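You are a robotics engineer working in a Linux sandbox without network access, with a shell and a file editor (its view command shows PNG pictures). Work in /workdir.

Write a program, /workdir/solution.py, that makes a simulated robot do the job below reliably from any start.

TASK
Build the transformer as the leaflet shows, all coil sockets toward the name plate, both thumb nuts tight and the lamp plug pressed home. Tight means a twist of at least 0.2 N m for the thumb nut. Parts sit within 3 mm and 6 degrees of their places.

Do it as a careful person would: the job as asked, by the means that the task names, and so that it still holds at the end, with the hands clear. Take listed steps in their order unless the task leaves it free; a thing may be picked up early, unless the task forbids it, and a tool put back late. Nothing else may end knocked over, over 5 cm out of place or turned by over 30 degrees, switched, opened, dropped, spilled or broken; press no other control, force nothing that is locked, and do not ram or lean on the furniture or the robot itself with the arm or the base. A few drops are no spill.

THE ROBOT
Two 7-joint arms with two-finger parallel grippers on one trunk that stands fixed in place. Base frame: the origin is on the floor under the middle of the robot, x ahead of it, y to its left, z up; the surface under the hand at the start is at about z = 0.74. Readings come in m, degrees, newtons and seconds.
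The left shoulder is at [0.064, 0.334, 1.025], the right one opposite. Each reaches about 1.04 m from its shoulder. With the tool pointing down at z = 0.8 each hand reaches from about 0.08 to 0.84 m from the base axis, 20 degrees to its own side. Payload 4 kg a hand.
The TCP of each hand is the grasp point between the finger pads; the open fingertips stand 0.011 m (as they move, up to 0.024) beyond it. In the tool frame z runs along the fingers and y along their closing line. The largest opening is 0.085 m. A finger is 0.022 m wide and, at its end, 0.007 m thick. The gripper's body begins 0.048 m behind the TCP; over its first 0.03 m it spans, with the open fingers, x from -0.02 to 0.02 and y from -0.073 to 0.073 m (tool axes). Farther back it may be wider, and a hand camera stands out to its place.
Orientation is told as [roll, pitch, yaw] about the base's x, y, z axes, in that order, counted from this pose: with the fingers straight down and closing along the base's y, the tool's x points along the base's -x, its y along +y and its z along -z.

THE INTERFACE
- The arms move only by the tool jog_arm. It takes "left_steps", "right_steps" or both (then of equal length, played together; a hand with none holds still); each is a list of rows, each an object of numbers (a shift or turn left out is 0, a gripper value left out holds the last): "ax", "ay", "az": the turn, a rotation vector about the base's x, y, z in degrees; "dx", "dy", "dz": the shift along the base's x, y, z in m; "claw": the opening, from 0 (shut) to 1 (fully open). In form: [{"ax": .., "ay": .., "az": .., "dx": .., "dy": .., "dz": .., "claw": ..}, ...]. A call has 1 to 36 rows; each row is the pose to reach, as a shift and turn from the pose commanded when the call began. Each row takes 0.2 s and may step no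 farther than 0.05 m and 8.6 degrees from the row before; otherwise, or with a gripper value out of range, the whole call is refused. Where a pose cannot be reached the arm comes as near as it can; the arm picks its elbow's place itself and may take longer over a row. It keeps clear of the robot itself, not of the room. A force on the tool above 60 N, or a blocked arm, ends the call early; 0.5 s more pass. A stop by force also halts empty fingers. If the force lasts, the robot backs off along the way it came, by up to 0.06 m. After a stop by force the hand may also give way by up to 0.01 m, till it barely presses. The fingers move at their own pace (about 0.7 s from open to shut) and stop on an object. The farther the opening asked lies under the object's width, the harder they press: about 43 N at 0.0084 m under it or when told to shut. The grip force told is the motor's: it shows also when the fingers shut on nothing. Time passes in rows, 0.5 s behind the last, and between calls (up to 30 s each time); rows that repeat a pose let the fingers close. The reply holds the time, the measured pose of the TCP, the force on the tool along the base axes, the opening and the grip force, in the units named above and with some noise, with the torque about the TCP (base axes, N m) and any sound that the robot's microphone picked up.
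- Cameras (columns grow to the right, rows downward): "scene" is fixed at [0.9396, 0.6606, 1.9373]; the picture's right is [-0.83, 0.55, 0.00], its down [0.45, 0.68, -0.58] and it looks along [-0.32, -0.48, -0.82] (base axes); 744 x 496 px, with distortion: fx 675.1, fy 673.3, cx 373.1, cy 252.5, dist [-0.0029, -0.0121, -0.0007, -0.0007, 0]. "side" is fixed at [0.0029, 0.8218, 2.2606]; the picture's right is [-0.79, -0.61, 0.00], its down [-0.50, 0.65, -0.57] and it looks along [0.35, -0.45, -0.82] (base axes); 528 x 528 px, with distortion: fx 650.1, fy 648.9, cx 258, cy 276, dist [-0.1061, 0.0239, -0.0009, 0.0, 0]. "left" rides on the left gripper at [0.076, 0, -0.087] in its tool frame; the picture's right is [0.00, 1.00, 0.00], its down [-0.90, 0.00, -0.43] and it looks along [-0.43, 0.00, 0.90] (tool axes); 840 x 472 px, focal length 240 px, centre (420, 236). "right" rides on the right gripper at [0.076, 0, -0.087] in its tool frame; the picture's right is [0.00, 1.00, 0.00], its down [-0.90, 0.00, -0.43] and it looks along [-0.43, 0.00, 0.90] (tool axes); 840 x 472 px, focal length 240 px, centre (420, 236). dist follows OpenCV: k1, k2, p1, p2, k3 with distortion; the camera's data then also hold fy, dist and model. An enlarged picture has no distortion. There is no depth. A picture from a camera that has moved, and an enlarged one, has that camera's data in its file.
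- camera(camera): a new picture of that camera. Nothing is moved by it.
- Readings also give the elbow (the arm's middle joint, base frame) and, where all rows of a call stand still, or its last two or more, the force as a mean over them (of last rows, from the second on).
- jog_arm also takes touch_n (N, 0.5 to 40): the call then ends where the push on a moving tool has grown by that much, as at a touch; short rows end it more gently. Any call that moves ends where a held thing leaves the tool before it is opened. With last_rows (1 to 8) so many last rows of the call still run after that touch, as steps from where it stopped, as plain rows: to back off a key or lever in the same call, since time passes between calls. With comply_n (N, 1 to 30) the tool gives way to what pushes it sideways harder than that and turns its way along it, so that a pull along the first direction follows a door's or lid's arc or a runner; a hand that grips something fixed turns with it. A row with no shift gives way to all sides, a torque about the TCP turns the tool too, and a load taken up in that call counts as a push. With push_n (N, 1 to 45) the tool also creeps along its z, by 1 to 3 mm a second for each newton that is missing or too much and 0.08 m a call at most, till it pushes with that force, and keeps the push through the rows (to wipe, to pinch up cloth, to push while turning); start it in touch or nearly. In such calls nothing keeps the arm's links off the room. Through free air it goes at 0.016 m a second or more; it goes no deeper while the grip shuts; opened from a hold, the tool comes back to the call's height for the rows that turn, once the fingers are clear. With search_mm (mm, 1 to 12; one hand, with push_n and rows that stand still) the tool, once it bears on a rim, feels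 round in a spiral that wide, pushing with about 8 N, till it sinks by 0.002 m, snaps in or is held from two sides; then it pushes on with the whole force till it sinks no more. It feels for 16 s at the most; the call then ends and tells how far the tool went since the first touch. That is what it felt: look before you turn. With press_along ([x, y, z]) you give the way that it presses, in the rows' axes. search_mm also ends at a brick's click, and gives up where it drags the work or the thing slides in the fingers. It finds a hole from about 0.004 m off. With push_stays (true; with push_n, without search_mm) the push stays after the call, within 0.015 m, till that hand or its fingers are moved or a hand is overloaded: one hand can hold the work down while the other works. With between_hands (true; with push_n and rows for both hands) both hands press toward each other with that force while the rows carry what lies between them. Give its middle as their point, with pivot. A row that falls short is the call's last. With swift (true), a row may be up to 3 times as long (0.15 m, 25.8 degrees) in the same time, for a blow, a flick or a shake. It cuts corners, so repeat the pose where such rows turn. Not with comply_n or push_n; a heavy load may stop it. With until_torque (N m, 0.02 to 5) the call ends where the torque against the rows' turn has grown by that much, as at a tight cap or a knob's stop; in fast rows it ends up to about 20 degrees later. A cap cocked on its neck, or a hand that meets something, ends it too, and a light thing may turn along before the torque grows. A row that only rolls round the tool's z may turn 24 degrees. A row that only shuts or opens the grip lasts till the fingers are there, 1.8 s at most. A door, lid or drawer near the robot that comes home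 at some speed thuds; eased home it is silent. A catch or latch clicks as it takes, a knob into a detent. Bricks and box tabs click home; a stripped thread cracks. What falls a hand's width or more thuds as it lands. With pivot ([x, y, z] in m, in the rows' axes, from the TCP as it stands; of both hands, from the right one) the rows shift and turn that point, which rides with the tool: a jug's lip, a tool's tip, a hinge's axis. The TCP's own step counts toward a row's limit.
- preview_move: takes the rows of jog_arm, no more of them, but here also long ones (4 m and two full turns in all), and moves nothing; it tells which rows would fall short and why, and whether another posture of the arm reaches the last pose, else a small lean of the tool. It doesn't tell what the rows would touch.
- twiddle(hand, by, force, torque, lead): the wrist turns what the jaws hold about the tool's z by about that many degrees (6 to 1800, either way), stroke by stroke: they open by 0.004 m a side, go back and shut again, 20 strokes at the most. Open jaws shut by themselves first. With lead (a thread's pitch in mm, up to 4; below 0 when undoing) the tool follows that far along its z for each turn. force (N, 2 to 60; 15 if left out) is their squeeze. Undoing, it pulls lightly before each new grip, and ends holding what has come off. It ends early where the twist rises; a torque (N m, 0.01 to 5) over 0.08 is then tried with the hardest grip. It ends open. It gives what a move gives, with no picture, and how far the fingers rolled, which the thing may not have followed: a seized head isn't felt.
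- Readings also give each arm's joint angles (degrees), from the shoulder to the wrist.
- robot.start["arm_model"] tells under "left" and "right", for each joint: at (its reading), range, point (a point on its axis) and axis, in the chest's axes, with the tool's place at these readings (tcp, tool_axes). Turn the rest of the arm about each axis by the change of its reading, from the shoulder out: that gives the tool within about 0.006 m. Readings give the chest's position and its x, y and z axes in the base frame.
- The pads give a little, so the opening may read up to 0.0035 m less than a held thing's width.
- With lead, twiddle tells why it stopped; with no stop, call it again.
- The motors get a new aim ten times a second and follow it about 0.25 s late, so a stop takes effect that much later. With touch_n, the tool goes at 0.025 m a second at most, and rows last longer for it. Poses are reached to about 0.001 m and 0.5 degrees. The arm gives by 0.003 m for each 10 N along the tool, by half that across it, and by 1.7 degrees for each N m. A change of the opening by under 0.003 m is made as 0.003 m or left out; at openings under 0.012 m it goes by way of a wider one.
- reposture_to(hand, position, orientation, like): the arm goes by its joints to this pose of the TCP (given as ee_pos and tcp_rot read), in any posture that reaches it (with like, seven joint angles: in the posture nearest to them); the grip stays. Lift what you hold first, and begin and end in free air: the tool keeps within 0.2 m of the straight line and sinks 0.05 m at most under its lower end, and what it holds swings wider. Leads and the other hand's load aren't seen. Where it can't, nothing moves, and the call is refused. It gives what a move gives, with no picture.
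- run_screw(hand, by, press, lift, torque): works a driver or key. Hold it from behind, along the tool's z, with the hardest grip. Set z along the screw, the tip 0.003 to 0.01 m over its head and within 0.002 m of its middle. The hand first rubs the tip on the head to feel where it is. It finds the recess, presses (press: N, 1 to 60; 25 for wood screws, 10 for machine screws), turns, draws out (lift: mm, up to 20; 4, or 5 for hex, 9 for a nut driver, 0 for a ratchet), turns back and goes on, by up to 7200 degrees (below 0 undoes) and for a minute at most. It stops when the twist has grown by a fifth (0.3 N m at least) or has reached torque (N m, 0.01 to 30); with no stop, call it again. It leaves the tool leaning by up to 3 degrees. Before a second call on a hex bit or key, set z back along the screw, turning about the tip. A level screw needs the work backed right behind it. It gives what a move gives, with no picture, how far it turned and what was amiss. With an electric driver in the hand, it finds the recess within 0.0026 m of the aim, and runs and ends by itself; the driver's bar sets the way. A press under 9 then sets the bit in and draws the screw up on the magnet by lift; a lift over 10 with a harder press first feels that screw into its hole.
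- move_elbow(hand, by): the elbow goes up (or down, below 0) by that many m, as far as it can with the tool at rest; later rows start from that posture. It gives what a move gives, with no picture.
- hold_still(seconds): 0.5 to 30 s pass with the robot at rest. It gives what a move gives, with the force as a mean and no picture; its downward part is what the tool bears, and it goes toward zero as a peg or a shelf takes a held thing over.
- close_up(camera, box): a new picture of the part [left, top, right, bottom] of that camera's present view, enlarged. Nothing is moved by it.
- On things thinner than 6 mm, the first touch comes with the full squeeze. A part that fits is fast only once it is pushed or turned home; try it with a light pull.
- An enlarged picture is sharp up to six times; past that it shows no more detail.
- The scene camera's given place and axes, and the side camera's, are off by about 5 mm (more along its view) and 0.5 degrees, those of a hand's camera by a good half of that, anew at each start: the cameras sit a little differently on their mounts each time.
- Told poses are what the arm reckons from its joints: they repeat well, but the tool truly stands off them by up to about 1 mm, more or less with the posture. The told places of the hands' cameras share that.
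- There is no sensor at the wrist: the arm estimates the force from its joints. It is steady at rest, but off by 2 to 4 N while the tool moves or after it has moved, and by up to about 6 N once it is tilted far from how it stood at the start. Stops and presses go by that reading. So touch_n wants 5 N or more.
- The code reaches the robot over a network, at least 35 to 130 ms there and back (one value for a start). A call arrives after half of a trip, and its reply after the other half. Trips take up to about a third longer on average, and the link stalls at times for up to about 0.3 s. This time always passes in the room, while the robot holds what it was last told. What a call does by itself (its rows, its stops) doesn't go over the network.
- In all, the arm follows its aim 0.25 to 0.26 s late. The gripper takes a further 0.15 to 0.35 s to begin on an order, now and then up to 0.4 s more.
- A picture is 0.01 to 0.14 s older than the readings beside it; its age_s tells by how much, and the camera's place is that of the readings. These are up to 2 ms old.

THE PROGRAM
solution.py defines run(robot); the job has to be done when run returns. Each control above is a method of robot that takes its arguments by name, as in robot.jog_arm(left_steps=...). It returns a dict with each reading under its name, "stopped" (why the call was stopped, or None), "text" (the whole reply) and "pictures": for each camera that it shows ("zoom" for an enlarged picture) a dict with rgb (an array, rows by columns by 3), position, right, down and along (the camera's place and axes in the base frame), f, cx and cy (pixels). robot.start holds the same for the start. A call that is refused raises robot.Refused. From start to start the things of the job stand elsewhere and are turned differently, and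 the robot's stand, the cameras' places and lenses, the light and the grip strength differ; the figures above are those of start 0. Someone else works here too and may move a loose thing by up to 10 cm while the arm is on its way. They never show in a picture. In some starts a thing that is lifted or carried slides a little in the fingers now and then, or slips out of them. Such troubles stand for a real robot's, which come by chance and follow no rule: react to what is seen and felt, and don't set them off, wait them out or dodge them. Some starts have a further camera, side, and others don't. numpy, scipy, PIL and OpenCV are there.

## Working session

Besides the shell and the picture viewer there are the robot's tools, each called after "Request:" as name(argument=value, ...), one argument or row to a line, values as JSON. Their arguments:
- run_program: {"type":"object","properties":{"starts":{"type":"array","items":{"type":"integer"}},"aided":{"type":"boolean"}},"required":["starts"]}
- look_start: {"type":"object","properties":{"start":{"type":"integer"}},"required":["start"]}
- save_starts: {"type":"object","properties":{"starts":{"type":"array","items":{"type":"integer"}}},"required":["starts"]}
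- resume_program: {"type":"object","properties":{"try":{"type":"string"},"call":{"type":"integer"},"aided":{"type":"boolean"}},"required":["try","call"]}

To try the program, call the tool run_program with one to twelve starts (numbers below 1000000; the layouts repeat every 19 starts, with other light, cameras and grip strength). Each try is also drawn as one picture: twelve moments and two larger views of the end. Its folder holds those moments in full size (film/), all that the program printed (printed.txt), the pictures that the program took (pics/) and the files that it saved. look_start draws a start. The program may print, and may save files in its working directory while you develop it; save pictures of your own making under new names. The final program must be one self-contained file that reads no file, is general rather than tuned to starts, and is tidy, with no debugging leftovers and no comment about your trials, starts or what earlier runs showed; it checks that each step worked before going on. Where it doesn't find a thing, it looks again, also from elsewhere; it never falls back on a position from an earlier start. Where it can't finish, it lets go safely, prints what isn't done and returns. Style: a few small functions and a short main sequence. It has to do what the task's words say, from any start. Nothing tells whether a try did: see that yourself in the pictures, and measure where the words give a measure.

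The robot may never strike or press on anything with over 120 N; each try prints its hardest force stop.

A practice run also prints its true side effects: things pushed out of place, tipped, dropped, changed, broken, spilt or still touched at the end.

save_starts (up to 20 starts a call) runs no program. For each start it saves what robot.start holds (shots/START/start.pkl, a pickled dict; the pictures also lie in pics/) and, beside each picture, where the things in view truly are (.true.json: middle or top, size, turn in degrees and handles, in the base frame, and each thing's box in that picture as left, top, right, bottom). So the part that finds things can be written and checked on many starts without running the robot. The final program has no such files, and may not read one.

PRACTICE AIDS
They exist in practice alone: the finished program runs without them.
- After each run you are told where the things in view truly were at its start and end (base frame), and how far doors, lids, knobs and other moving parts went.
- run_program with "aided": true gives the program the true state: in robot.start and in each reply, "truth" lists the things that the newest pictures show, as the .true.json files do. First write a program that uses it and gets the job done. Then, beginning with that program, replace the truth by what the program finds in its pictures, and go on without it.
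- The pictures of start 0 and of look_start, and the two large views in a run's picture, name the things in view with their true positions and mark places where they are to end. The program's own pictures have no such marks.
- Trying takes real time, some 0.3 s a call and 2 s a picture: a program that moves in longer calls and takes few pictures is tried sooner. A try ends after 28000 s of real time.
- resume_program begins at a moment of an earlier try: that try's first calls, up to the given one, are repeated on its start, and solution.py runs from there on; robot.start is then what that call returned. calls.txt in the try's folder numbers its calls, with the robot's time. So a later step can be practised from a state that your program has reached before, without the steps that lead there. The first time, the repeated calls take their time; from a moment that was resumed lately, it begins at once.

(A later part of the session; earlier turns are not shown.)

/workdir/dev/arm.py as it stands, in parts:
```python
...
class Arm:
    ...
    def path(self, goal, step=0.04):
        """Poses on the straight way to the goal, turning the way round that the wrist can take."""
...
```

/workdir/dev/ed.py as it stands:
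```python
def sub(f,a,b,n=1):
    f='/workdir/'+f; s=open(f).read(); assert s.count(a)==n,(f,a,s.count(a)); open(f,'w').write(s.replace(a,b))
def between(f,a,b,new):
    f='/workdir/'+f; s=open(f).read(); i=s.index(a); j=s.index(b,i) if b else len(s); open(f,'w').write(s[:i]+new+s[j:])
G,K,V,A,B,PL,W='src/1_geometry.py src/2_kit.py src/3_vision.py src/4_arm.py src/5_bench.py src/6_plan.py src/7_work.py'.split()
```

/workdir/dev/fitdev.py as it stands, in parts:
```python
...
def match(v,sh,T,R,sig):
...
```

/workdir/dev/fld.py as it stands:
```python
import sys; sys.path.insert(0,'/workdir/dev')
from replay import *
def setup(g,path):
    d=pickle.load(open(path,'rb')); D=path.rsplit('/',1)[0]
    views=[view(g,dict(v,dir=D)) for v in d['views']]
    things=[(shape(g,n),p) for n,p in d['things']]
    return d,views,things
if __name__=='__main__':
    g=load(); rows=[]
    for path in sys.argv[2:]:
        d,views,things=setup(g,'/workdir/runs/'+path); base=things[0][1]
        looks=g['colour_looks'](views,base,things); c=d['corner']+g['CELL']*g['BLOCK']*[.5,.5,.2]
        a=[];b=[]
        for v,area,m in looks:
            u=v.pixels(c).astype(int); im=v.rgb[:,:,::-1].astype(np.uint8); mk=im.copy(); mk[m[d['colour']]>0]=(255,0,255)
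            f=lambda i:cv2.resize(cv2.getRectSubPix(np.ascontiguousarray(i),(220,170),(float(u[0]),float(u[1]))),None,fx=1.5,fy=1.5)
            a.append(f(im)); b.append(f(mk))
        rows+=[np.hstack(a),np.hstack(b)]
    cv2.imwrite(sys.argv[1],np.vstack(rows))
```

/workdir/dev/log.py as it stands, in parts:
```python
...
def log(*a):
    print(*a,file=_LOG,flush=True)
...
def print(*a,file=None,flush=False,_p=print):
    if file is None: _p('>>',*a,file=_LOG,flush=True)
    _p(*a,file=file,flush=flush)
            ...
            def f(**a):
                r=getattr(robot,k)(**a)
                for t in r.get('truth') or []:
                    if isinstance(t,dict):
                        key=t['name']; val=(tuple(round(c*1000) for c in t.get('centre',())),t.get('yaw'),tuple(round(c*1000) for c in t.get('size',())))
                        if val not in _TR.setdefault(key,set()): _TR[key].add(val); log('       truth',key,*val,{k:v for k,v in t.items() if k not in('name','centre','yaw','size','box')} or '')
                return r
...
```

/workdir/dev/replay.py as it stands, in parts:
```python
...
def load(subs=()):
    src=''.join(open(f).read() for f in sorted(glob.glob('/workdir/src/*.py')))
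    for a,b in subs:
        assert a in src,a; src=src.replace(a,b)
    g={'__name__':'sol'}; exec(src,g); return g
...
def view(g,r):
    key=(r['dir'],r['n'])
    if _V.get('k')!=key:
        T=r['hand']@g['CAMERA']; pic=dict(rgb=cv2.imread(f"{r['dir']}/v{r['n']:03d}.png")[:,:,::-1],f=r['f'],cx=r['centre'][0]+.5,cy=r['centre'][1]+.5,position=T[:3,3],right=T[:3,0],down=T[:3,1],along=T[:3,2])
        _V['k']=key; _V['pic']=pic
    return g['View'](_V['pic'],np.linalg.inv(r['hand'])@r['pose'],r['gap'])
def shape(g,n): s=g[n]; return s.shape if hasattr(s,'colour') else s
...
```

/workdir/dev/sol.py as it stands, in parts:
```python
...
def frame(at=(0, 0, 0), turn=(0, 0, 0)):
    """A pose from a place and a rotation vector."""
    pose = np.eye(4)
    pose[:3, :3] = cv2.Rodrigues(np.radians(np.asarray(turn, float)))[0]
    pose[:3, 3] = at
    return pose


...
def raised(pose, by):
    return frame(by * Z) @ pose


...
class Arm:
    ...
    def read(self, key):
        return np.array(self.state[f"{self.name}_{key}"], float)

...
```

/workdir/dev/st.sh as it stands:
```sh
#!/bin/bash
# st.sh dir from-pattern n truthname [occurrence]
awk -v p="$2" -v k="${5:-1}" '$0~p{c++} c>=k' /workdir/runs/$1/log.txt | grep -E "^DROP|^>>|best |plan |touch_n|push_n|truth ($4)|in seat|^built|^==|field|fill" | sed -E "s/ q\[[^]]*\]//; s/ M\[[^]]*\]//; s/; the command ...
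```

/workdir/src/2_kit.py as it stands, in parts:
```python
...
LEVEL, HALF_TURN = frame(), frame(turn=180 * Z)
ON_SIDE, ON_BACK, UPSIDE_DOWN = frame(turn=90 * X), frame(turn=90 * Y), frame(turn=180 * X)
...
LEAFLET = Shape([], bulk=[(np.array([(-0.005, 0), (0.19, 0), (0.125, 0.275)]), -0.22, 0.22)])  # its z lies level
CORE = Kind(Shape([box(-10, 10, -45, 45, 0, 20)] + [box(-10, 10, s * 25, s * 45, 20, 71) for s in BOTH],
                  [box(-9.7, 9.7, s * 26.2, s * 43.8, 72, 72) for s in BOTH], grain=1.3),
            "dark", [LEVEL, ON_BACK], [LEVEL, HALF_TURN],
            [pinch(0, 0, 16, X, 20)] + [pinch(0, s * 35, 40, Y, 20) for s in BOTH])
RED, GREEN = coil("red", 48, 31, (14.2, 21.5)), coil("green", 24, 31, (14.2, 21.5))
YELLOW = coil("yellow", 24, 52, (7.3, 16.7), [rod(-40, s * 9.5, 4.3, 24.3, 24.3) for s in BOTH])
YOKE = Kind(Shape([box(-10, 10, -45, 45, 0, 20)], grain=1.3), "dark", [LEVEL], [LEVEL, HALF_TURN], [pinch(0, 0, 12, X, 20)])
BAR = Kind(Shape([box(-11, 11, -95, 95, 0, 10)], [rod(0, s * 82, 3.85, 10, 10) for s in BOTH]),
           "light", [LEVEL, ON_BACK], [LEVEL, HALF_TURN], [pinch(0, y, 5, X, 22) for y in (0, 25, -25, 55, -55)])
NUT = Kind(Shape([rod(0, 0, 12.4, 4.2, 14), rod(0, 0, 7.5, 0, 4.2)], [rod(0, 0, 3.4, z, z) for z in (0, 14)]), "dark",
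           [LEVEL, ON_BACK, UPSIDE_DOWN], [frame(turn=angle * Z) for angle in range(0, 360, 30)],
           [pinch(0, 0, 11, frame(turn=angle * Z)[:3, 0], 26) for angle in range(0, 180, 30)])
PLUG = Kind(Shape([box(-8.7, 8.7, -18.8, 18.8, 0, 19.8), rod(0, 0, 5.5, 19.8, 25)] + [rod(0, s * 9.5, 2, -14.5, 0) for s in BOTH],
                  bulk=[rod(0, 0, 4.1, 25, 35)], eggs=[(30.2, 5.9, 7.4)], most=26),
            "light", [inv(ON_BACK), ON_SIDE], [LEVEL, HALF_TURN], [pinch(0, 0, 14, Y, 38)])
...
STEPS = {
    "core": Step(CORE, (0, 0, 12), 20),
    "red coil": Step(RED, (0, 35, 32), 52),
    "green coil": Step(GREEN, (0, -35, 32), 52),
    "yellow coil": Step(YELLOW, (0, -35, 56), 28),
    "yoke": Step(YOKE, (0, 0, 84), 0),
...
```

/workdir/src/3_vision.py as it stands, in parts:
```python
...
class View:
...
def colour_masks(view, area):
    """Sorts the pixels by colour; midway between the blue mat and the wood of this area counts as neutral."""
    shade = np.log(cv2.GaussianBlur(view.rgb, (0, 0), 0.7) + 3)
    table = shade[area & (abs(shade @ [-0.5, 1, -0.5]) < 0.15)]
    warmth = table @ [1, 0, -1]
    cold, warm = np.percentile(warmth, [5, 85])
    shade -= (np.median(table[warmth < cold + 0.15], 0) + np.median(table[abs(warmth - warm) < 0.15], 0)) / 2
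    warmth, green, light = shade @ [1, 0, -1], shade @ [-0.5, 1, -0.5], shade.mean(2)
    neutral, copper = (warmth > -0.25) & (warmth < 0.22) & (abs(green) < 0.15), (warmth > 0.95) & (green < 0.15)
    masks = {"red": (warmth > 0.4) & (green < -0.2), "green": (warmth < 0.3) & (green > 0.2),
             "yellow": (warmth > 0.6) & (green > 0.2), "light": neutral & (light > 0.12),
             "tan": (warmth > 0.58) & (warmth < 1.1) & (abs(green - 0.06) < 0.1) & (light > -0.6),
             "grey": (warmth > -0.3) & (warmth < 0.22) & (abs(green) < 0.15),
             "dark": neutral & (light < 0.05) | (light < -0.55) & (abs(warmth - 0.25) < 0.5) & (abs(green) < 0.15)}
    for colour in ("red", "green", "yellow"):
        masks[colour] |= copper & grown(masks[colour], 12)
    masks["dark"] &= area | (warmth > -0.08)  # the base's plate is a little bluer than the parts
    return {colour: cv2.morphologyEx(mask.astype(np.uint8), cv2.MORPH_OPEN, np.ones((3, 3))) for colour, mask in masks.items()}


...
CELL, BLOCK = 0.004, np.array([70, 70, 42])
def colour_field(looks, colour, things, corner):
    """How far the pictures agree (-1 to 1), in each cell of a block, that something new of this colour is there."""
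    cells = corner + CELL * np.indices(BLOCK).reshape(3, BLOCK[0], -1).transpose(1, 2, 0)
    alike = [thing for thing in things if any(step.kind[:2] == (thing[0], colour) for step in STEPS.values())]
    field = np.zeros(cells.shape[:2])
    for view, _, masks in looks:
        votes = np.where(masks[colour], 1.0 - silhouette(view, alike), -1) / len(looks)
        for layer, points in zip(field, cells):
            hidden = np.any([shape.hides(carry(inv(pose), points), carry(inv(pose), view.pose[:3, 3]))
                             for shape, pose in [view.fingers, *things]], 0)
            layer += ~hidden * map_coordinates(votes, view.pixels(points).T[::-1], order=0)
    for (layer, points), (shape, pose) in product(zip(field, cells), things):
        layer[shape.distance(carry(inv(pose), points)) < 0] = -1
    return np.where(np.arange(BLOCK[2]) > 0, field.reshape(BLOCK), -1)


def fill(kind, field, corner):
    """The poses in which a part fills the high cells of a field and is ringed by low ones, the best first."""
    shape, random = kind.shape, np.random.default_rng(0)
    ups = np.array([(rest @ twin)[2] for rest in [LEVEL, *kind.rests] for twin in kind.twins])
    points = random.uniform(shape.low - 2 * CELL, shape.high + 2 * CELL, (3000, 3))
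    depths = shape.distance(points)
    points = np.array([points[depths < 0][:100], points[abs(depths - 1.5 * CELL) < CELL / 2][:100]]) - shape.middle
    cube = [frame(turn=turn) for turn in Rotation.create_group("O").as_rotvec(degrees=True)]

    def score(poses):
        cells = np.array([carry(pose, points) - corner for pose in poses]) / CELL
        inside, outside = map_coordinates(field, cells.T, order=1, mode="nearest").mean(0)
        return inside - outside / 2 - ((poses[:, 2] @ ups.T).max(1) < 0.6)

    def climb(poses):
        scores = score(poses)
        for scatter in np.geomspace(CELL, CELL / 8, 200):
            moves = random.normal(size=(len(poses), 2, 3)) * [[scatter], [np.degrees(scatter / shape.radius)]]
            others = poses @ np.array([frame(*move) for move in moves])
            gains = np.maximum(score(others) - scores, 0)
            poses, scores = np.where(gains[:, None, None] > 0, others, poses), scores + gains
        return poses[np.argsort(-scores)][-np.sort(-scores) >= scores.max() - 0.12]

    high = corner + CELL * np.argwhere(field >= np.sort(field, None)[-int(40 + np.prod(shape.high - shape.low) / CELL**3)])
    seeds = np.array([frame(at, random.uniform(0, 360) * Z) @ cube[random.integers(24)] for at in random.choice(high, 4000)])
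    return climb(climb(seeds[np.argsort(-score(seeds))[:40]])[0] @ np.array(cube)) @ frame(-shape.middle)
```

View /tmp/a.png

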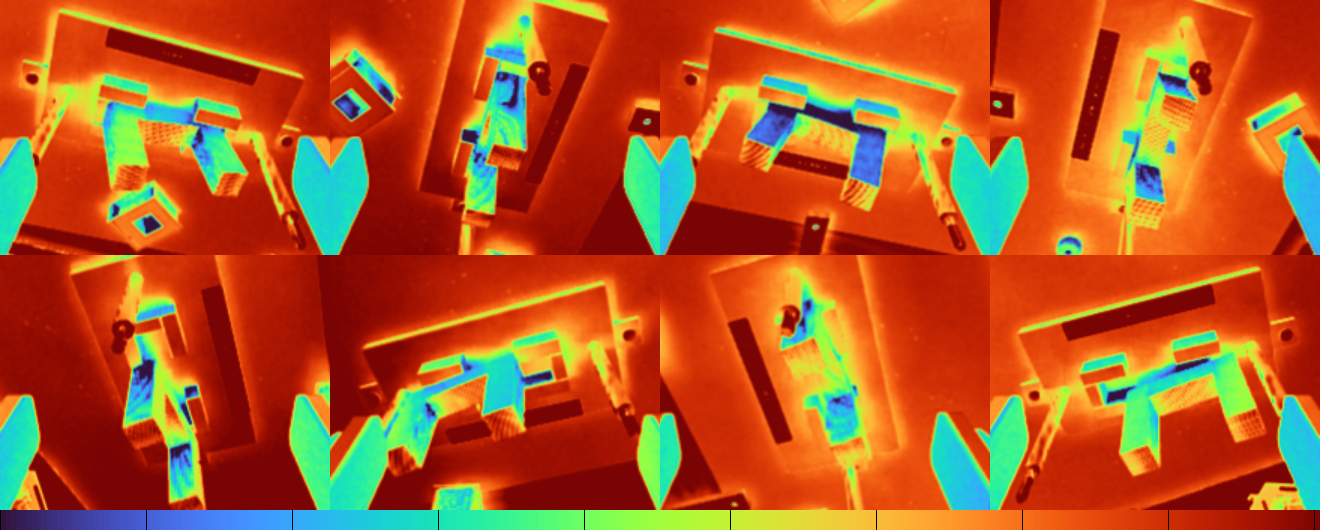

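```bash
cd /workdir; echo "## 56"; dev/st.sh 025_start56 "DROP clamp" 34 clamp;  echo "## 61"; dev/st.sh 025_start61 "DROP clamp" 12 clamp; echo "## 63"; dev/st.sh 025_start63 "DROP clamp" 44 clamp; echo "## 62"; dev/st.sh 025_start62 "DROP lamp" 22 "lamp plug"; echo "## 60"; dev/st.sh 025_start60 "DROP green" 14 "green"
```

```text
## 56
DROP clamp bar at [48. 16. 174.]
 truth clamp bar (711, 3, 745) 93.0 (190, 22, 10) {'tilt': 0, [0.74, 0.75]}
>> clamp bar: dev drop
 field417 light views 4 max 1.00 15.8s
 fill BAR n=4 [712.1 6. 747.3] [-0.83 1.92 -177.41] 1.0s
 best BAR of 4 #1 q=0.86 e=274/274 [711.7 3.1 739.8] [-0.21 0.3 2.79]
== yoke
 best YOKE of 1 #0 q=0.68 e=116/-999 [635. -8.6 823.3] [-0.14 -0.05 -0.04]
 best YOKE of 1 #0 q=0.67 e=115/-999 [635. -8.6 823.3] [-0.12 -0.06 -0.02]
 in seat [-0.7 0.7 -0.4] [-0.13 -0.05 -0.05]
built yoke [-0.7 0.7 83.6] [-0.13 -0.05 -0.05]
== clamp bar
 plan clamp bar at [711.7 3.1 739.8] [-0.21 0.3 2.79]: right w22 [715. -63.2 764.5] [0. 45. -87.21] -> [634.6 -76.1 868.2] [0.28 45.17 -89.86] 0.6s
 best BAR of 4 #0 q=0.90 e=58/58 [710.9 2.9 740. ] [-0.21 0.3 2.74]
 plan clamp bar at [710.9 2.9 740. ] [-0.21 0.3 2.74]: right w22 [714.1 -63.5 764.5] [-0. 45. -87.26] -> [634.6 -76.1 868. ] [0.28 45.17 -89.86] 0.7s
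 #448 t1101.1 r jog_14 {'touch_n': 10} -> [714.6 -63.3 764.7] [-0.3 44.8 -87.5] F[-0.4 -2.1 0.8] g30.0/0.1 
 truth clamp bar (712, 3, 745) 93.0 (190, 22, 10) {'tilt': 0, [0.74, 0.75]}
 best BAR of 1 #0 q=0.94 e=56/-999 [29.4 710.7 740. ] [-0.15 0.4 90.43]
 best BAR of 7 #2 q=0.95 e=56/8 [29.5 710.7 739.7] [0.07 0.4 90.42]
 best BAR of 7 #1 q=0.95 e=57/27 [29.5 710.6 739.7] [0.09 0.45 90.43]
 truth clamp bar (711, 2, 780) 93.0 (190, 22, 10) {'tilt': 0, [0.775, 0.785]}
 truth clamp bar (701, -12, 745) 89.0 (190, 22, 10) {'tilt': 180, [0.74, 0.75]}
>> clamp bar: the right hand didn't get through: STOP
 field482 light views 4 max 1.00 7.3s
 fill BAR n=4 [701.5 -11. 747. ] [-0.67 2.45 -0.44] 0.6s
 best BAR of 4 #0 q=0.83 e=245/245 [700.9 -11.7 739.8] [-0.13 0.54 -1.07]
== yoke
 best YOKE of 1 #0 q=0.68 e=124/-999 [634. -8.9 823.4] [-0.06 -0.08 -0.12]
 best YOKE of 1 #0 q=0.67 e=124/-999 [634. -8.9 823.3] [-0.05 -0.1 -0.13]
 in seat [-0.7 0.7 -0.3] [-0.02 -0.18 -0.06]
built yoke [-0.7 0.7 83.7] [-0.02 -0.18 -0.06]
== clamp bar
 plan clamp bar at [700.9 -11.7 739.8] [-0.13 0.54 -1.07]: None 2.3s
>> clamp bar: the clamp bar can't be taken as it lies
## 61
DROP clamp bar at [24. -23. 186.]
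 truth clamp bar (695, -8, 755) 51.0 (190, 22, 10) {'tilt': 9, [0.74, 0.77]}
>> clamp bar: dev drop
 field210 light views 4 max 1.00 29.3s
 fill BAR n=5 [698.6 -4.1 755. ] [-6.21 6.36 -39.74] 1.3s
 best BAR of 5 #3 q=0.91 e=277/277 [694.6 -7.8 749.9] [5.45 -6.92 140.08]
== yoke
 best YOKE of 1 #0 q=0.72 e=129/-999 [635.5 39.8 823.3] [0.11 0.22 -0.06]
 best YOKE of 1 #0 q=0.73 e=129/-999 [635.5 39.8 823.3] [0.11 0.22 -0.07]
 in seat [0.5 -0.4 -0.5] [0.05 0.07 -0.02]
built yoke [0.5 -0.4 83.5] [0.05 0.07 -0.02]
== clamp bar
## 63
DROP clamp bar at [-67. 17. 184.]
 truth clamp bar (494, -83, 751) -66.0 (190, 22, 10) {'tilt': 90, [0.74, 0.762]}
>> clamp bar: dev drop
 field385 light views 4 max 1.00 16.2s
 fill BAR n=4 [492.1 -80.1 760.3] [-157.87 83.76 47.43] 2.3s
 best BAR of 4 #1 q=0.64 e=183/183 [497. -80.2 750.1] [83.02 -89.94 -58.71]
== yoke
 best YOKE of 1 #0 q=0.73 e=105/-999 [632.7 -58.2 822.2] [-0.33 -0.09 -0.22]
 best YOKE of 1 #0 q=0.74 e=105/-999 [632.7 -58.2 822.1] [-0.31 -0.11 -0.22]
 in seat [-0.3 1. -0.4] [-0.33 -0.29 -0.28]
built yoke [-0.3 1. 83.6] [-0.33 -0.29 -0.28]
== clamp bar
 plan clamp bar at [497. -80.2 750.1] [83.02 -89.94 -58.71]: None 0.2s
 best BAR of 4 #0 q=0.73 e=56/40 [497.4 -80.4 749.7] [76.48 -89.95 -52.21]
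 plan clamp bar at [497.4 -80.4 749.7] [76.48 -89.95 -52.21]: None 0.1s
 #410 t1008.5 r jog_14 {'touch_n': 5} -> [493.3 -81.7 785.2] [-0.1 0.1 0. ] F[0. 0.7 1.8] g12.0/0.0 STOP
 truth clamp bar (516, -48, 751) -69.0 (190, 22, 10) {'tilt': 90, [0.74, 0.762]}
 #411 t1012.2 r jog_16 {'push_n': 6, 'press_along': [0, 0, -1]} -> [515.9 -44.1 784.9] [-0.2 0.1 0. ] F[0.4 -0.4 5.3] g11.6/0.0 
 field421 light views 4 max 1.00 5.9s
 fill BAR n=4 [513.5 -47.9 759.6] [-152.88 83.93 -130.58] 0.6s
 best BAR of 4 #1 q=0.64 e=188/188 [518.9 -45.3 750.2] [141.47 -89.93 -120.49]
 best BAR of 4 #0 q=0.81 e=61/43 [518.9 -45.4 749.6] [140.78 -89.94 -119.74]
 plan clamp bar at [518.9 -45.4 749.6] [140.78 -89.94 -119.74]: None 0.2s
 #434 t1076.5 r jog_14 {'touch_n': 5} -> [513.9 -47.6 784.8] [0. -0. 0.] F[0.3 0.3 1.1] g12.0/0.2 STOP
 truth clamp bar (481, -25, 751) -68.0 (190, 22, 10) {'tilt': 91, [0.74, 0.762]}
 #435 t1080.3 r jog_16 {'push_n': 6, 'press_along': [0, 0, -1]} -> [478.2 -25.4 785. ] [0.1 -0.4 -0.1] F[2.4 0.1 6.5] g12.0/0.1 
 truth clamp bar (479, -25, 751) -68.0 (190, 22, 10) {'tilt': 90, [0.74, 0.762]}
 field446 light views 4 max 1.00 6.6s
 fill BAR n=4 [477.4 -27.1 760.4] [-7.61 85.84 15.76] 0.7s
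 best BAR of 4 #1 q=0.63 e=163/162 [481.9 -23.3 750.2] [72.59 89.89 -85.25]
 best BAR of 4 #0 q=0.76 e=58/41 [482.2 -23.3 749.6] [70.43 89.9 -87.42]
 plan clamp bar at [482.2 -23.3 749.6] [70.43 89.9 -87.42]: None 0.1s
 #459 t1146.6 r jog_14 {'touch_n': 5} -> [478.2 -25.2 785. ] [0.1 0. -0. ] F[-0.4 1.1 1.4] g11.6/0.0 STOP
 truth clamp bar (438, -24, 751) -65.0 (190, 22, 10) {'tilt': 91, [0.74, 0.762]}
 #460 t1150.2 r jog_15 {'push_n': 6, 'press_along': [0, 0, -1]} -> [434.8 -24.5 785.2] [0.2 -0.4 -0. ] F[2.6 0.4 5.5] g11.6/0.0 
 truth clamp bar (437, -24, 751) -65.0 (190, 22, 10) {'tilt': 90, [0.74, 0.762]}
 field471 light views 4 max 1.00 7.1s
 fill BAR n=4 [435.6 -28.1 759.8] [-102.22 88.04 -76.15] 0.7s
 best BAR of 4 #1 q=0.53 e=116/114 [439.8 -22.1 750.2] [-175.57 -89.75 -159.33]
 best BAR of 4 #0 q=0.61 e=43/29 [440. -22.5 749.6] [-175.32 -89.76 -159.62]
 plan clamp bar at [440. -22.5 749.6] [-175.32 -89.76 -159.62]: None 0.1s
 #484 t1215.3 r jog_14 {'touch_n': 5} -> [436.2 -24.6 785.1] [0.2 0.3 0.1] F[0.5 1.1 0.5] g12.0/0.0 STOP
 truth clamp bar (476, -5, 751) -71.0 (190, 22, 10) {'tilt': 90, [0.74, 0.762]}
 #485 t1219.1 r jog_16 {'push_n': 6, 'press_along': [0, 0, -1]} -> [475.1 -1.8 784.9] [0.1 0.2 0.1] F[-1. -0.2 7.3] g12.0/0.5 
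## 62
DROP lamp plug at [23. -74. 204.]
 truth lamp plug (749, 4, 749) -109.0 (38, 18, 51) {'tilt': 90, [0.74, 0.758]}
>> lamp plug: dev drop
 field466 light views 4 max 1.00 4.9s
 fill PLUG n=11 [748.3 3.4 761.2] [-112.57 -13.03 -12.83] 0.5s
 best PLUG of 11 #7 q=0.25 e=-7/-92 [750.9 5. 738.7] [0.17 -6.78 -19.19]
== lamp plug
 best PLUG of 4 #0 q=0.21 e=-55/-75 [548.4 -43.8 820.5] [-0.5 1.29 0.16]
 best PLUG of 4 #2 q=0.32 e=0/-3 [555. -35.3 829. ] [-7.16 -13.99 3.72]
 in seat None
 field491 light views 4 max 1.00 12.8s
 fill PLUG n=11 [757.8 -4.5 761.7] [-4.61 2.62 -89.99] 1.3s
 best PLUG of 11 #4 q=0.12 e=-162/-170 [751. -1.5 747.9] [12.36 -10.6 93.38]
>> lamp plug: the lamp plug isn't seen
== lamp plug
 best PLUG of 4 #0 q=0.24 e=-22/-74 [548.2 -42.8 818.9] [0.03 0.72 -0.31]
 best PLUG of 4 #0 q=0.37 e=16/12 [553.4 -37.4 821.9] [5.35 8.08 -0.24]
 in seat None
 field533 light views 4 max 0.75 6.5s
 fill PLUG n=11 [532.3 28.4 759.8] [-8.5 -21.83 2.82] 0.5s
 best PLUG of 11 #1 q=0.26 e=-55/-84 [532. 30.2 747.2] [0.34 34.5 -179.94]
>> lamp plug: the lamp plug isn't seen
## 60
DROP green coil at [-4. -34. 182.]
 truth green coil (161, -21, 752) 150.0 (48, 55, 24) {'tilt': 180, [0.74, 0.764]}
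>> green coil: dev drop
 truth green coil (161, -21, 752) 151.0 (48, 55, 24) {'tilt': 180, [0.74, 0.764]}
 truth green coil (162, -21, 752) 150.0 (48, 55, 24) {'tilt': 180, [0.74, 0.764]}
== green coil
 best GREEN of 11 #0 q=0.26 e=-28/-33 [587.1 -96.4 770.4] [1.51 0.7 0.38]
 best GREEN of 11 #4 q=0.33 e=16/6 [575.9 -94.8 787.6] [15.73 9.05 2.37]
 in seat None
 field189 green views 4 max 0.00 34.7s
 fill GREEN n=23 [503. -128.2 920.2] [90.04 53.63 -66.21] 2.8s
 truth green coil (162, -21, 752) 151.0 (48, 55, 24) {'tilt': 180, [0.74, 0.764]}
 best GREEN of 23 #7 q=0.13 e=-251/-267 [488.7 -142.3 923.8] [-90.79 63.34 -77.47]
>> green coil: the green coil isn't seen
```

```bash
cd /workdir/dev; cat > loc.py <<'E'
# loc.py run-pattern [fit] : replays locate offline
from fld import *
import re,os
TN=dict(CORE='horseshoe core',RED='red coil',GREEN='green coil',YELLOW='yellow coil',YOKE='iron yoke',BAR='clamp bar',NUT='thumb nut',PLUG='lamp plug')
def cases(pat,most=2):
    for d in sorted(glob.glob('/workdir/runs/'+pat)):
        L=open(d+'/log.txt').read().split('\n'); tr={}; seen=collections.Counter()
        for i,l in enumerate(L):
            m=re.match(r' +truth ([a-z ]+) \((-?\d+), (-?\d+), (-?\d+)\) (\S+).*tilt.: (\d+)',l)
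            if m: tr.setdefault(m[1],[]).append((np.array([int(m[k]) for k in(2,3,4)]),float(m[5]),int(m[6])))
            m=re.match(r' +field(\d+)',l)
            if m:
                nm=L[i+1].split()[1]; key=(nm,tuple(tr[TN[nm]][-1][0]//4)); seen[key]+=1
                old=next((x for x in L[i:] if ' best ' in x),'')
                if seen[key]<=most: yield d,int(m[1]),nm,tr[TN[nm]][-3 if nm=='NUT' else -1:],old
def zooms(g,d,n,nm):
    R=[r for r in pickle.load(open(d+'/fits.pkl','rb')) if n<r['n']<n+14 and r['shape']==nm and len(r['more'])==3]
    return R and [view(g,dict(v,dir=d)) for v in [R[0]]+R[0]['more']]
if __name__=='__main__':
    g=load(); part=int(sys.argv[2]); fit=len(sys.argv)>3 and sys.argv[3]=='fit'; only=sys.argv[4:] 
    os.makedirs('/tmp/fc',exist_ok=True)
    for k,(d,n,nm,tr,old) in enumerate(cases(sys.argv[1])):
        if k%2!=part or only and nm not in only: continue
        D,views,things=setup(g,f'{d}/field{n}.pkl'); kind=g[nm]; c=f"/tmp/fc/{d.split('/')[-1]}_{n}.npy"
        if not os.path.exists(c): np.save(c,g['colour_field'](g['colour_looks'](views,things[0][1],things),D['colour'],things,D['corner']).astype(np.float32))
        r=g['fill'](kind,np.load(c),D['corner'])
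        def err(p):
            m=g['carry'](p,kind.shape.middle)*1000; t=min(tr,key=lambda t:np.linalg.norm(m-t[0]))
            return f"d{(m-t[0]).round().astype(int).tolist()} tilt{np.degrees(np.arccos(p[2,2])):.0f}/{t[2]} yaw{g['wrap'](2*(g['heading'](p[:,1])-t[1]))/2:.0f}"
        s=f"{d[-2:]} {n} {nm} n={len(r)} "+(err(r[0]) if len(r) else '')
        if fit and len(r):
            z=zooms(g,d,n,nm)
            if z:
                t=time.time(); f=g['measure_fallen'](z,kind,r,things) if 'measure_fallen' in g else g['best_fit'](z,kind.shape,r,g['ASLANT'],things)
                s+=f" | q{f.quality:.2f} e{f.evidence:.0f} {err(f.pose)} {time.time()-t:.0f}s"
        print(s,'| old',re.findall(r'e=(-?\d+)',old)[:1],flush=True)
E
cat > e9.py <<'E'
from ed import *
sub(V,"area | (warmth > -0.08)  # the base's plate is a little bluer than the parts","area | (warmth > -0.08) | (light < -0.75)  # the base's plate is bluer than their tops, lighter than their sides")
sub(K,'"dark", [LEVEL, ON_BACK], [LEVEL, HALF_TURN],\n','"dark", [LEVEL, ON_BACK, ON_SIDE, UPSIDE_DOWN], [LEVEL, HALF_TURN],\n')
sub(V,'''    alike = [thing for thing in things if any(step.kind[:2] == (thing[0], colour) for step in STEPS.values())]
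''','''    colours = {LEAFLET: "light"} | {step.kind.shape: step.kind.colour for step in STEPS.values()}
    alike = [(shape, pose) for shape, pose in things if colours.get(shape) == colour]
''')
E
python3 e9.py; rm -rf /tmp/fc; (OMP_NUM_THREADS=1 timeout 560 python3 loc.py '025*' 0 > /tmp/l0 2>&1 & OMP_NUM_THREADS=1 timeout 560 python3 loc.py '025*' 1 > /tmp/l1 2>&1; wait); sort -k3,3 -k1,1 /tmp/l0 /tmp/l1 | cut -c1-120 | head -100
```

```text
56 417 BAR n=3 d[1, 0, 2] tilt7/0 yaw-0 | old ['274']
56 482 BAR n=5 d[1, 2, 2] tilt3/180 yaw0 | old ['245']
56 525 BAR n=4 d[0, 0, 2] tilt2/180 yaw0 | old ['232']
57 307 BAR n=4 d[0, 0, 2] tilt8/0 yaw0 | old ['240']
61 210 BAR n=5 d[4, 4, 0] tilt9/9 yaw-0 | old ['277']
61 250 BAR n=4 d[3, 2, 0] tilt7/9 yaw0 | old ['277']
62 325 BAR n=3 d[-2, 1, 3] tilt7/0 yaw-0 | old ['182']
63 1090 BAR n=4 d[-2, 0, 8] tilt79/90 yaw1 | old ['129']
63 1119 BAR n=4 d[-2, 2, 10] tilt92/90 yaw2 | old ['103']
63 1148 BAR n=4 d[-1, 2, 9] tilt95/90 yaw-1 | old ['109']
63 1185 BAR n=4 d[-2, -3, 11] tilt83/90 yaw1 | old ['113']
63 1224 BAR n=4 d[-3, 5, 10] tilt85/90 yaw1 | old ['116']
63 1258 BAR n=4 d[-3, 1, 9] tilt90/90 yaw1 | old ['99']
63 1283 BAR n=4 d[-3, 1, 10] tilt94/90 yaw-1 | old ['85']
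63 1412 BAR n=4 d[-1, 7, 10] tilt85/90 yaw1 | old ['82']
63 1441 BAR n=4 d[0, 5, 10] tilt87/90 yaw1 | old ['90']
63 1470 BAR n=4 d[1, 2, 11] tilt88/90 yaw1 | old ['124']
63 1499 BAR n=4 d[1, 2, 8] tilt82/90 yaw1 | old ['139']
63 1576 BAR n=4 d[0, -2, 9] tilt87/90 yaw1 | old ['88']
63 1603 BAR n=4 d[0, 1, 9] tilt99/89 yaw0 | old ['123']
63 1631 BAR n=4 d[1, 3, 9] tilt89/90 yaw1 | old ['107']
63 1660 BAR n=4 d[-1, 6, 10] tilt83/90 yaw0 | old ['117']
63 385 BAR n=4 d[-2, 3, 9] tilt96/90 yaw1 | old ['183']
63 421 BAR n=4 d[-2, 0, 9] tilt95/90 yaw1 | old ['188']
63 446 BAR n=4 d[-2, -2, 9] tilt86/90 yaw1 | old ['163']
63 471 BAR n=4 d[-1, -4, 9] tilt90/90 yaw1 | old ['116']
63 495 BAR n=4 d[-2, 1, 9] tilt92/90 yaw-1 | old ['138']
63 534 BAR n=4 d[-4, 2, 8] tilt92/90 yaw-1 | old ['131']
63 568 BAR n=4 d[-2, 4, 10] tilt85/90 yaw0 | old ['114']
63 621 BAR n=4 d[-2, 0, 10] tilt91/90 yaw1 | old ['87']
63 722 BAR n=4 d[-1, 1, 9] tilt83/90 yaw1 | old ['96']
63 770 BAR n=4 d[0, -2, 10] tilt85/90 yaw1 | old ['83']
63 866 BAR n=4 d[-1, -1, 10] tilt97/90 yaw-1 | old ['142']
63 920 BAR n=4 d[-2, 4, 11] tilt90/90 yaw0 | old ['96']
56 76 CORE n=2 d[1, 1, 1] tilt92/90 yaw3 | old ['515']
57 77 CORE n=2 d[1, -2, 2] tilt4/0 yaw-0 | old ['697']
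58 74 CORE n=4 d[1, -2, 1] tilt94/90 yaw33 | old ['-162']
58 96 CORE n=6 d[-1, -3, -2] tilt87/90 yaw-63 | old ['-201']
59 84 CORE n=2 d[2, 3, 1] tilt91/90 yaw3 | old ['565']
60 68 CORE n=2 d[-1, 0, 2] tilt90/90 yaw-1 | old ['542']
64 121 CORE n=2 d[0, 2, 13] tilt18/13 yaw-2 | old ['-43']
64 79 CORE n=5 d[-1, 1, 13] tilt16/13 yaw-4 | old ['-14']
65 74 CORE n=2 d[0, 0, 1] tilt2/0 yaw-0 | old ['688']
66 117 CORE n=2 d[-2, -2, 5] tilt10/0 yaw-4 | old ['-51']
66 76 CORE n=2 d[-1, -1, 6] tilt11/0 yaw-5 | old ['-76']
67 128 CORE n=2 d[-6, 1, -2] tilt105/103 yaw-2 | old ['535']
67 76 CORE n=2 d[-1, 2, 1] tilt5/0 yaw-2 | old ['690']
57 190 GREEN n=7 d[-1, 0, 3] tilt175/0 yaw-2 | old ['604']
59 188 GREEN n=9 d[61, 22, -32] tilt176/0 yaw12 | old ['460']
60 189 GREEN n=23 d[341, -107, 168] tilt90/180 yaw-36 | old ['-251']
60 236 GREEN n=22 d[384, 38, 165] tilt89/180 yaw52 | old ['-235']
60 281 GREEN n=21 d[458, -116, 171] tilt91/180 yaw47 | old ['-234']
60 325 GREEN n=22 d[377, 37, 173] tilt90/180 yaw53 | old ['-160']
60 369 GREEN n=20 d[450, -117, 172] tilt90/180 yaw50 | old ['-243']
60 414 GREEN n=23 d[331, -78, 171] tilt91/180 yaw-43 | old ['-224']
60 461 GREEN n=22 d[479, 0, 174] tilt92/180 yaw-35 | old ['-224']
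60 505 GREEN n=23 d[439, -117, 176] tilt91/180 yaw59 | old ['-246']
60 551 GREEN n=20 d[474, -2, 167] tilt87/180 yaw-38 | old ['-208']
65 164 GREEN n=18 d[0, 0, 4] tilt157/11 yaw1 | old ['485']
65 206 GREEN n=18 d[1, 0, 8] tilt145/11 yaw4 | old ['476']
65 321 GREEN n=6 d[2, 2, 3] tilt176/0 yaw2 | old ['532']
57 398 NUT n=22 d[2, -1, 3] tilt169/0 yaw-45 | old ['243']
57 493 NUT n=24 d[0, -1, 3] tilt165/0 yaw-87 | old ['242']
57 539 NUT n=24 d[-1, -1, 6] tilt138/0 yaw-87 | old ['255']
59 340 NUT n=23 d[1, 1, 2] tilt161/180 yaw90 | old ['306']
59 455 NUT n=24 d[1, 0, 1] tilt29/0 yaw-58 | old ['237']
59 545 NUT n=10 d[-2, 0, -2] tilt177/180 yaw-51 | old ['297']
59 593 NUT n=11 d[0, -1, -2] tilt176/180 yaw72 | old ['296']
67 507 NUT n=24 d[-3, 2, 4] tilt102/0 yaw-48 | old ['93']
67 548 NUT n=24 d[-3, 1, 6] tilt138/0 yaw7 | old ['239']
59 730 PLUG n=12 d[-2, 0, 6] tilt13/90 yaw-2 | old ['357']
62 466 PLUG n=9 d[1, 1, 10] tilt138/90 yaw13 | old ['-7']
62 491 PLUG n=14 d[8, -9, 13] tilt6/90 yaw-71 | old ['-162']
65 752 PLUG n=15 d[0, 0, 6] tilt2/90 yaw2 | old ['344']
67 638 PLUG n=15 d[-1, 2, 7] tilt10/90 yaw2 | old ['355']
56 167 RED n=22 d[-2, 1, 2] tilt176/0 yaw10 | old ['490']
56 222 RED n=24 d[4, -2, 1] tilt167/0 yaw8 | old ['614']
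61 90 RED n=22 d[-5, -1, 2] tilt168/0 yaw10 | old ['615']
62 139 RED n=22 d[3, 1, 2] tilt91/90 yaw-10 | old ['566']
62 182 RED n=24 d[-2, -2, 0] tilt172/90 yaw-82 | old ['364']
62 90 RED n=17 d[5, 1, 2] tilt92/90 yaw-13 | old ['338']
63 144 RED n=21 d[-3, 6, 9] tilt94/14 yaw-71 | old ['526']
63 215 RED n=24 d[1, 7, 3] tilt175/0 yaw11 | old ['646']
63 95 RED n=18 d[1, 3, 12] tilt28/14 yaw3 | old ['550']
67 221 RED n=22 d[2, -2, 17] tilt60/0 yaw37 | old ['132']
67 272 RED n=24 d[6, -3, 5] tilt86/0 yaw8 | old ['621']
56 319 YELLOW n=5 d[3, -1, 2] tilt176/0 yaw3 | old ['797']
65 398 YELLOW n=4 d[0, 0, 2] tilt179/180 yaw-1 | old ['652']
67 365 YELLOW n=4 d[-1, -1, 2] tilt178/0 yaw5 | old ['752']
63 323 YOKE n=2 d[1, -7, -1] tilt10/90 yaw2 | old ['243']
65 513 YOKE n=4 d[1, -5, 6] tilt24/0 yaw-2 | old ['75']
65 561 YOKE n=3 d[1, -4, 5] tilt21/0 yaw-2 | old ['231']
```

```bash
cd /workdir/dev; cat > e10.py <<'E'
from ed import *
sub(V,'''    return climb(climb(seeds[np.argsort(-score(seeds))[:40]])[0] @ np.array(cube)) @ frame(-shape.middle)
''','''    poses = climb(climb(seeds[np.argsort(-score(seeds))[:40]])[0] @ np.array(cube))
    return raised(poses, -CELL) @ frame(-shape.middle)  # colours show best on top, which puts a part too high
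''')
E
python3 e10.py; sed -i 's/seen\[key\]<=most/seen[key]<=most and not(d.endswith("025_start63") and int(m[1])>450) and not (d.endswith("025_start60") and int(m[1])>200)/' loc.py; (OMP_NUM_THREADS=1 timeout 570 python3 loc.py '025*' 0 fit > /tmp/l0 2>&1 & OMP_NUM_THREADS=1 timeout 570 python3 loc.py '025*' 1 fit > /tmp/l1 2>&1; wait); sort -k3,3 -k1,1 /tmp/l0 /tmp/l1 | cut -c1-130 | head -100
```

```text
56 417 BAR n=3 d[1, 0, -2] tilt7/0 yaw-0 | q0.86 e274 d[1, 0, 0] tilt0/0 yaw-0 1s | old ['274']
56 482 BAR n=5 d[1, 2, -2] tilt3/180 yaw0 | q0.82 e245 d[0, 0, 0] tilt0/180 yaw-0 1s | old ['245']
56 525 BAR n=4 d[0, 0, -2] tilt2/180 yaw0 | q0.82 e232 d[0, 0, 0] tilt0/180 yaw-0 1s | old ['232']
57 307 BAR n=4 d[0, 0, -2] tilt8/0 yaw0 | q0.70 e240 d[-1, -1, 0] tilt0/0 yaw0 1s | old ['240']
61 210 BAR n=5 d[4, 4, -4] tilt9/9 yaw-0 | q0.90 e277 d[0, 0, 0] tilt9/9 yaw-0 1s | old ['277']
61 250 BAR n=4 d[3, 2, -4] tilt7/9 yaw0 | q0.93 e277 d[0, 0, 0] tilt9/9 yaw-0 1s | old ['277']
62 325 BAR n=3 d[-2, 1, -1] tilt7/0 yaw-0 | q0.65 e177 d[0, 0, 0] tilt1/0 yaw-0 1s | old ['182']
63 385 BAR n=4 d[-2, 3, 5] tilt96/90 yaw1 | q0.64 e183 d[-2, 1, -1] tilt90/90 yaw0 1s | old ['183']
63 421 BAR n=4 d[-2, 0, 5] tilt95/90 yaw1 | q0.64 e188 d[-2, 1, -1] tilt90/90 yaw-0 1s | old ['188']
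63 446 BAR n=4 d[-2, -2, 5] tilt86/90 yaw1 | q0.62 e162 d[-2, 0, -1] tilt90/90 yaw0 1s | old ['163']
56 76 CORE n=2 d[1, 1, -3] tilt92/90 yaw3 | q0.67 e514 d[0, 1, 0] tilt89/90 yaw0 1s | old ['515']
57 77 CORE n=2 d[1, -2, -2] tilt4/0 yaw-0 | q0.62 e697 d[0, 0, -1] tilt0/0 yaw-0 1s | old ['697']
58 74 CORE n=4 d[1, -2, -3] tilt94/90 yaw33 | q0.44 e293 d[2, -1, -4] tilt90/90 yaw15 2s | old ['-162']
58 96 CORE n=6 d[-1, -3, -6] tilt87/90 yaw-63 | q0.43 e293 d[1, -1, -4] tilt91/90 yaw-9 2s | old ['-201']
59 84 CORE n=2 d[2, 3, -3] tilt91/90 yaw3 | q0.64 e566 d[1, 0, 0] tilt90/90 yaw-0 1s | old ['565']
60 68 CORE n=2 d[-1, 0, -2] tilt90/90 yaw-1 | q0.69 e543 d[-1, 0, 0] tilt90/90 yaw-0 1s | old ['542']
64 121 CORE n=2 d[0, 2, 9] tilt18/13 yaw-2 | q0.54 e559 d[2, 1, 0] tilt13/13 yaw0 1s | old ['-43']
64 79 CORE n=5 d[-1, 1, 9] tilt16/13 yaw-4 | q0.51 e548 d[2, 1, 0] tilt13/13 yaw0 2s | old ['-14']
65 74 CORE n=2 d[0, 0, -3] tilt2/0 yaw-0 | q0.52 e688 d[0, 0, -1] tilt0/0 yaw1 1s | old ['688']
66 117 CORE n=2 d[-2, -2, 1] tilt10/0 yaw-4 | q0.61 e607 d[1, 0, 0] tilt0/0 yaw0 1s | old ['-51']
66 76 CORE n=2 d[-1, -1, 2] tilt11/0 yaw-5 | q0.60 e617 d[1, 0, 0] tilt0/0 yaw0 1s | old ['-76']
67 128 CORE n=2 d[-6, 1, -6] tilt105/103 yaw-2 | q0.66 e535 d[-1, 1, 1] tilt103/103 yaw0 1s | old ['535']
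67 76 CORE n=2 d[-1, 2, -3] tilt5/0 yaw-2 | q0.60 e691 d[0, 2, 0] tilt0/0 yaw-0 1s | old ['690']
57 190 GREEN n=7 d[-1, 0, -1] tilt175/0 yaw-2 | q0.71 e604 d[1, 0, 0] tilt0/0 yaw-0 2s | old ['604']
59 188 GREEN n=9 d[61, 22, -36] tilt176/0 yaw12 | q0.74 e459 d[59, 23, -35] tilt180/0 yaw9 3s | old ['460']
60 189 GREEN n=23 d[341, -107, 164] tilt90/180 yaw-36 | q0.12 e-199 d[348, -109, 168] tilt87/180 yaw14 8s | old ['-251']
65 164 GREEN n=18 d[0, 0, 0] tilt157/11 yaw1 | q0.71 e485 d[0, 0, 0] tilt11/11 yaw0 5s | old ['485']
65 206 GREEN n=18 d[1, 0, 4] tilt145/11 yaw4 | q0.70 e478 d[1, 1, 1] tilt11/11 yaw0 5s | old ['476']
65 321 GREEN n=6 d[2, 2, -1] tilt176/0 yaw2 | q0.67 e533 d[0, 1, 0] tilt0/0 yaw0 2s | old ['532']
57 398 NUT n=22 d[2, -1, -1] tilt169/0 yaw-45 | q0.75 e243 d[1, 0, 0] tilt0/0 yaw-31 5s | old ['243']
57 493 NUT n=24 d[0, -1, -1] tilt165/0 yaw-87 | q0.76 e241 d[0, 0, 0] tilt0/0 yaw83 5s | old ['242']
57 539 NUT n=24 d[-1, -1, 2] tilt138/0 yaw-87 | q0.37 e83 d[0, -1, 4] tilt179/0 yaw-40 5s | old ['255']
59 340 NUT n=23 d[1, 1, -2] tilt161/180 yaw90 | q0.71 e306 d[0, 1, 0] tilt180/180 yaw-88 5s | old ['306']
59 455 NUT n=24 d[1, 0, -3] tilt29/0 yaw-58 | q0.72 e239 d[0, 0, 0] tilt1/0 yaw-63 5s | old ['237']
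59 545 NUT n=10 d[-2, -1, -1] tilt177/180 yaw-54 | q0.70 e298 d[0, -1, 0] tilt180/180 yaw-68 2s | old ['297']
59 593 NUT n=11 d[0, -2, -1] tilt176/180 yaw69 | q0.69 e295 d[0, -1, 0] tilt180/180 yaw-9 3s | old ['296']
67 507 NUT n=24 d[-3, 2, 0] tilt102/0 yaw-48 | q0.77 e231 d[-1, 1, 0] tilt1/0 yaw-34 5s | old ['93']
67 548 NUT n=24 d[-3, 1, 2] tilt138/0 yaw7 | q0.35 e80 d[0, 0, 0] tilt46/0 yaw-12 5s | old ['239']
59 730 PLUG n=12 d[-2, 0, 2] tilt13/90 yaw-2 | q0.59 e354 d[-1, -1, 0] tilt91/90 yaw-0 3s | old ['357']
62 466 PLUG n=9 d[1, 1, 6] tilt138/90 yaw13 | q0.21 e-44 d[0, 0, 0] tilt14/90 yaw6 3s | old ['-7']
62 491 PLUG n=14 d[8, -9, 9] tilt6/90 yaw-71 | q0.12 e-156 d[7, -11, 4] tilt2/90 yaw-77 4s | old ['-162']
65 752 PLUG n=15 d[0, 0, 2] tilt2/90 yaw2 | q0.61 e346 d[1, -1, 0] tilt91/90 yaw0 4s | old ['344']
67 638 PLUG n=15 d[-1, 2, 3] tilt10/90 yaw2 | q0.58 e354 d[-1, 1, 0] tilt91/90 yaw1 4s | old ['355']
56 167 RED n=22 d[-2, 1, -2] tilt176/0 yaw10 | q0.74 e491 d[1, 1, 0] tilt0/0 yaw-0 7s | old ['490']
56 222 RED n=24 d[4, -2, -3] tilt167/0 yaw8 | q0.75 e616 d[1, 1, 0] tilt0/0 yaw0 8s | old ['614']
61 90 RED n=22 d[-5, -1, -2] tilt168/0 yaw10 | q0.73 e616 d[-1, -1, -1] tilt1/0 yaw-1 7s | old ['615']
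62 139 RED n=22 d[3, 1, -2] tilt91/90 yaw-10 | q0.62 e587 d[2, 2, 0] tilt90/90 yaw-83 8s | old ['566']
62 182 RED n=24 d[-2, -2, -4] tilt172/90 yaw-82 | q0.54 e365 d[0, 0, 0] tilt89/90 yaw88 7s | old ['364']
62 90 RED n=17 d[5, 1, -2] tilt92/90 yaw-13 | q0.56 e369 d[1, 2, 0] tilt89/90 yaw79 5s | old ['338']
63 144 RED n=21 d[-3, 6, 5] tilt94/14 yaw-71 | q0.81 e518 d[0, 1, -1] tilt13/14 yaw-0 7s | old ['526']
63 215 RED n=24 d[1, 7, -1] tilt175/0 yaw11 | q0.82 e643 d[0, 1, 0] tilt0/0 yaw0 8s | old ['646']
63 95 RED n=18 d[1, 3, 8] tilt28/14 yaw3 | q0.73 e558 d[-2, 0, -2] tilt15/14 yaw-0 5s | old ['550']
67 221 RED n=22 d[2, -2, 13] tilt60/0 yaw37 | q0.47 e285 d[0, 2, 0] tilt179/0 yaw-0 7s | old ['132']
67 272 RED n=24 d[6, -3, 1] tilt86/0 yaw8 | q0.74 e622 d[0, 2, 0] tilt0/0 yaw0 8s | old ['621']
56 319 YELLOW n=5 d[3, -1, -2] tilt176/0 yaw3 | q0.83 e797 d[0, 1, 0] tilt0/0 yaw-0 2s | old ['797']
65 398 YELLOW n=4 d[0, 0, -2] tilt179/180 yaw-1 | q0.81 e652 d[1, 0, 0] tilt180/180 yaw0 1s | old ['652']
67 365 YELLOW n=4 d[-1, -1, -2] tilt178/0 yaw5 | q0.84 e753 d[-1, 2, 0] tilt0/0 yaw0 1s | old ['752']
63 323 YOKE n=2 d[1, -7, -5] tilt10/90 yaw2 | q0.83 e243 d[0, 1, 0] tilt7/90 yaw0 0s | old ['243']
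65 513 YOKE n=4 d[1, -5, 2] tilt24/0 yaw-2 | q0.67 e236 d[0, 0, -1] tilt1/0 yaw0 1s | old ['75']
65 561 YOKE n=3 d[1, -4, 1] tilt21/0 yaw-2 | q0.74 e235 d[0, 0, -1] tilt1/0 yaw0 0s | old ['231']
```

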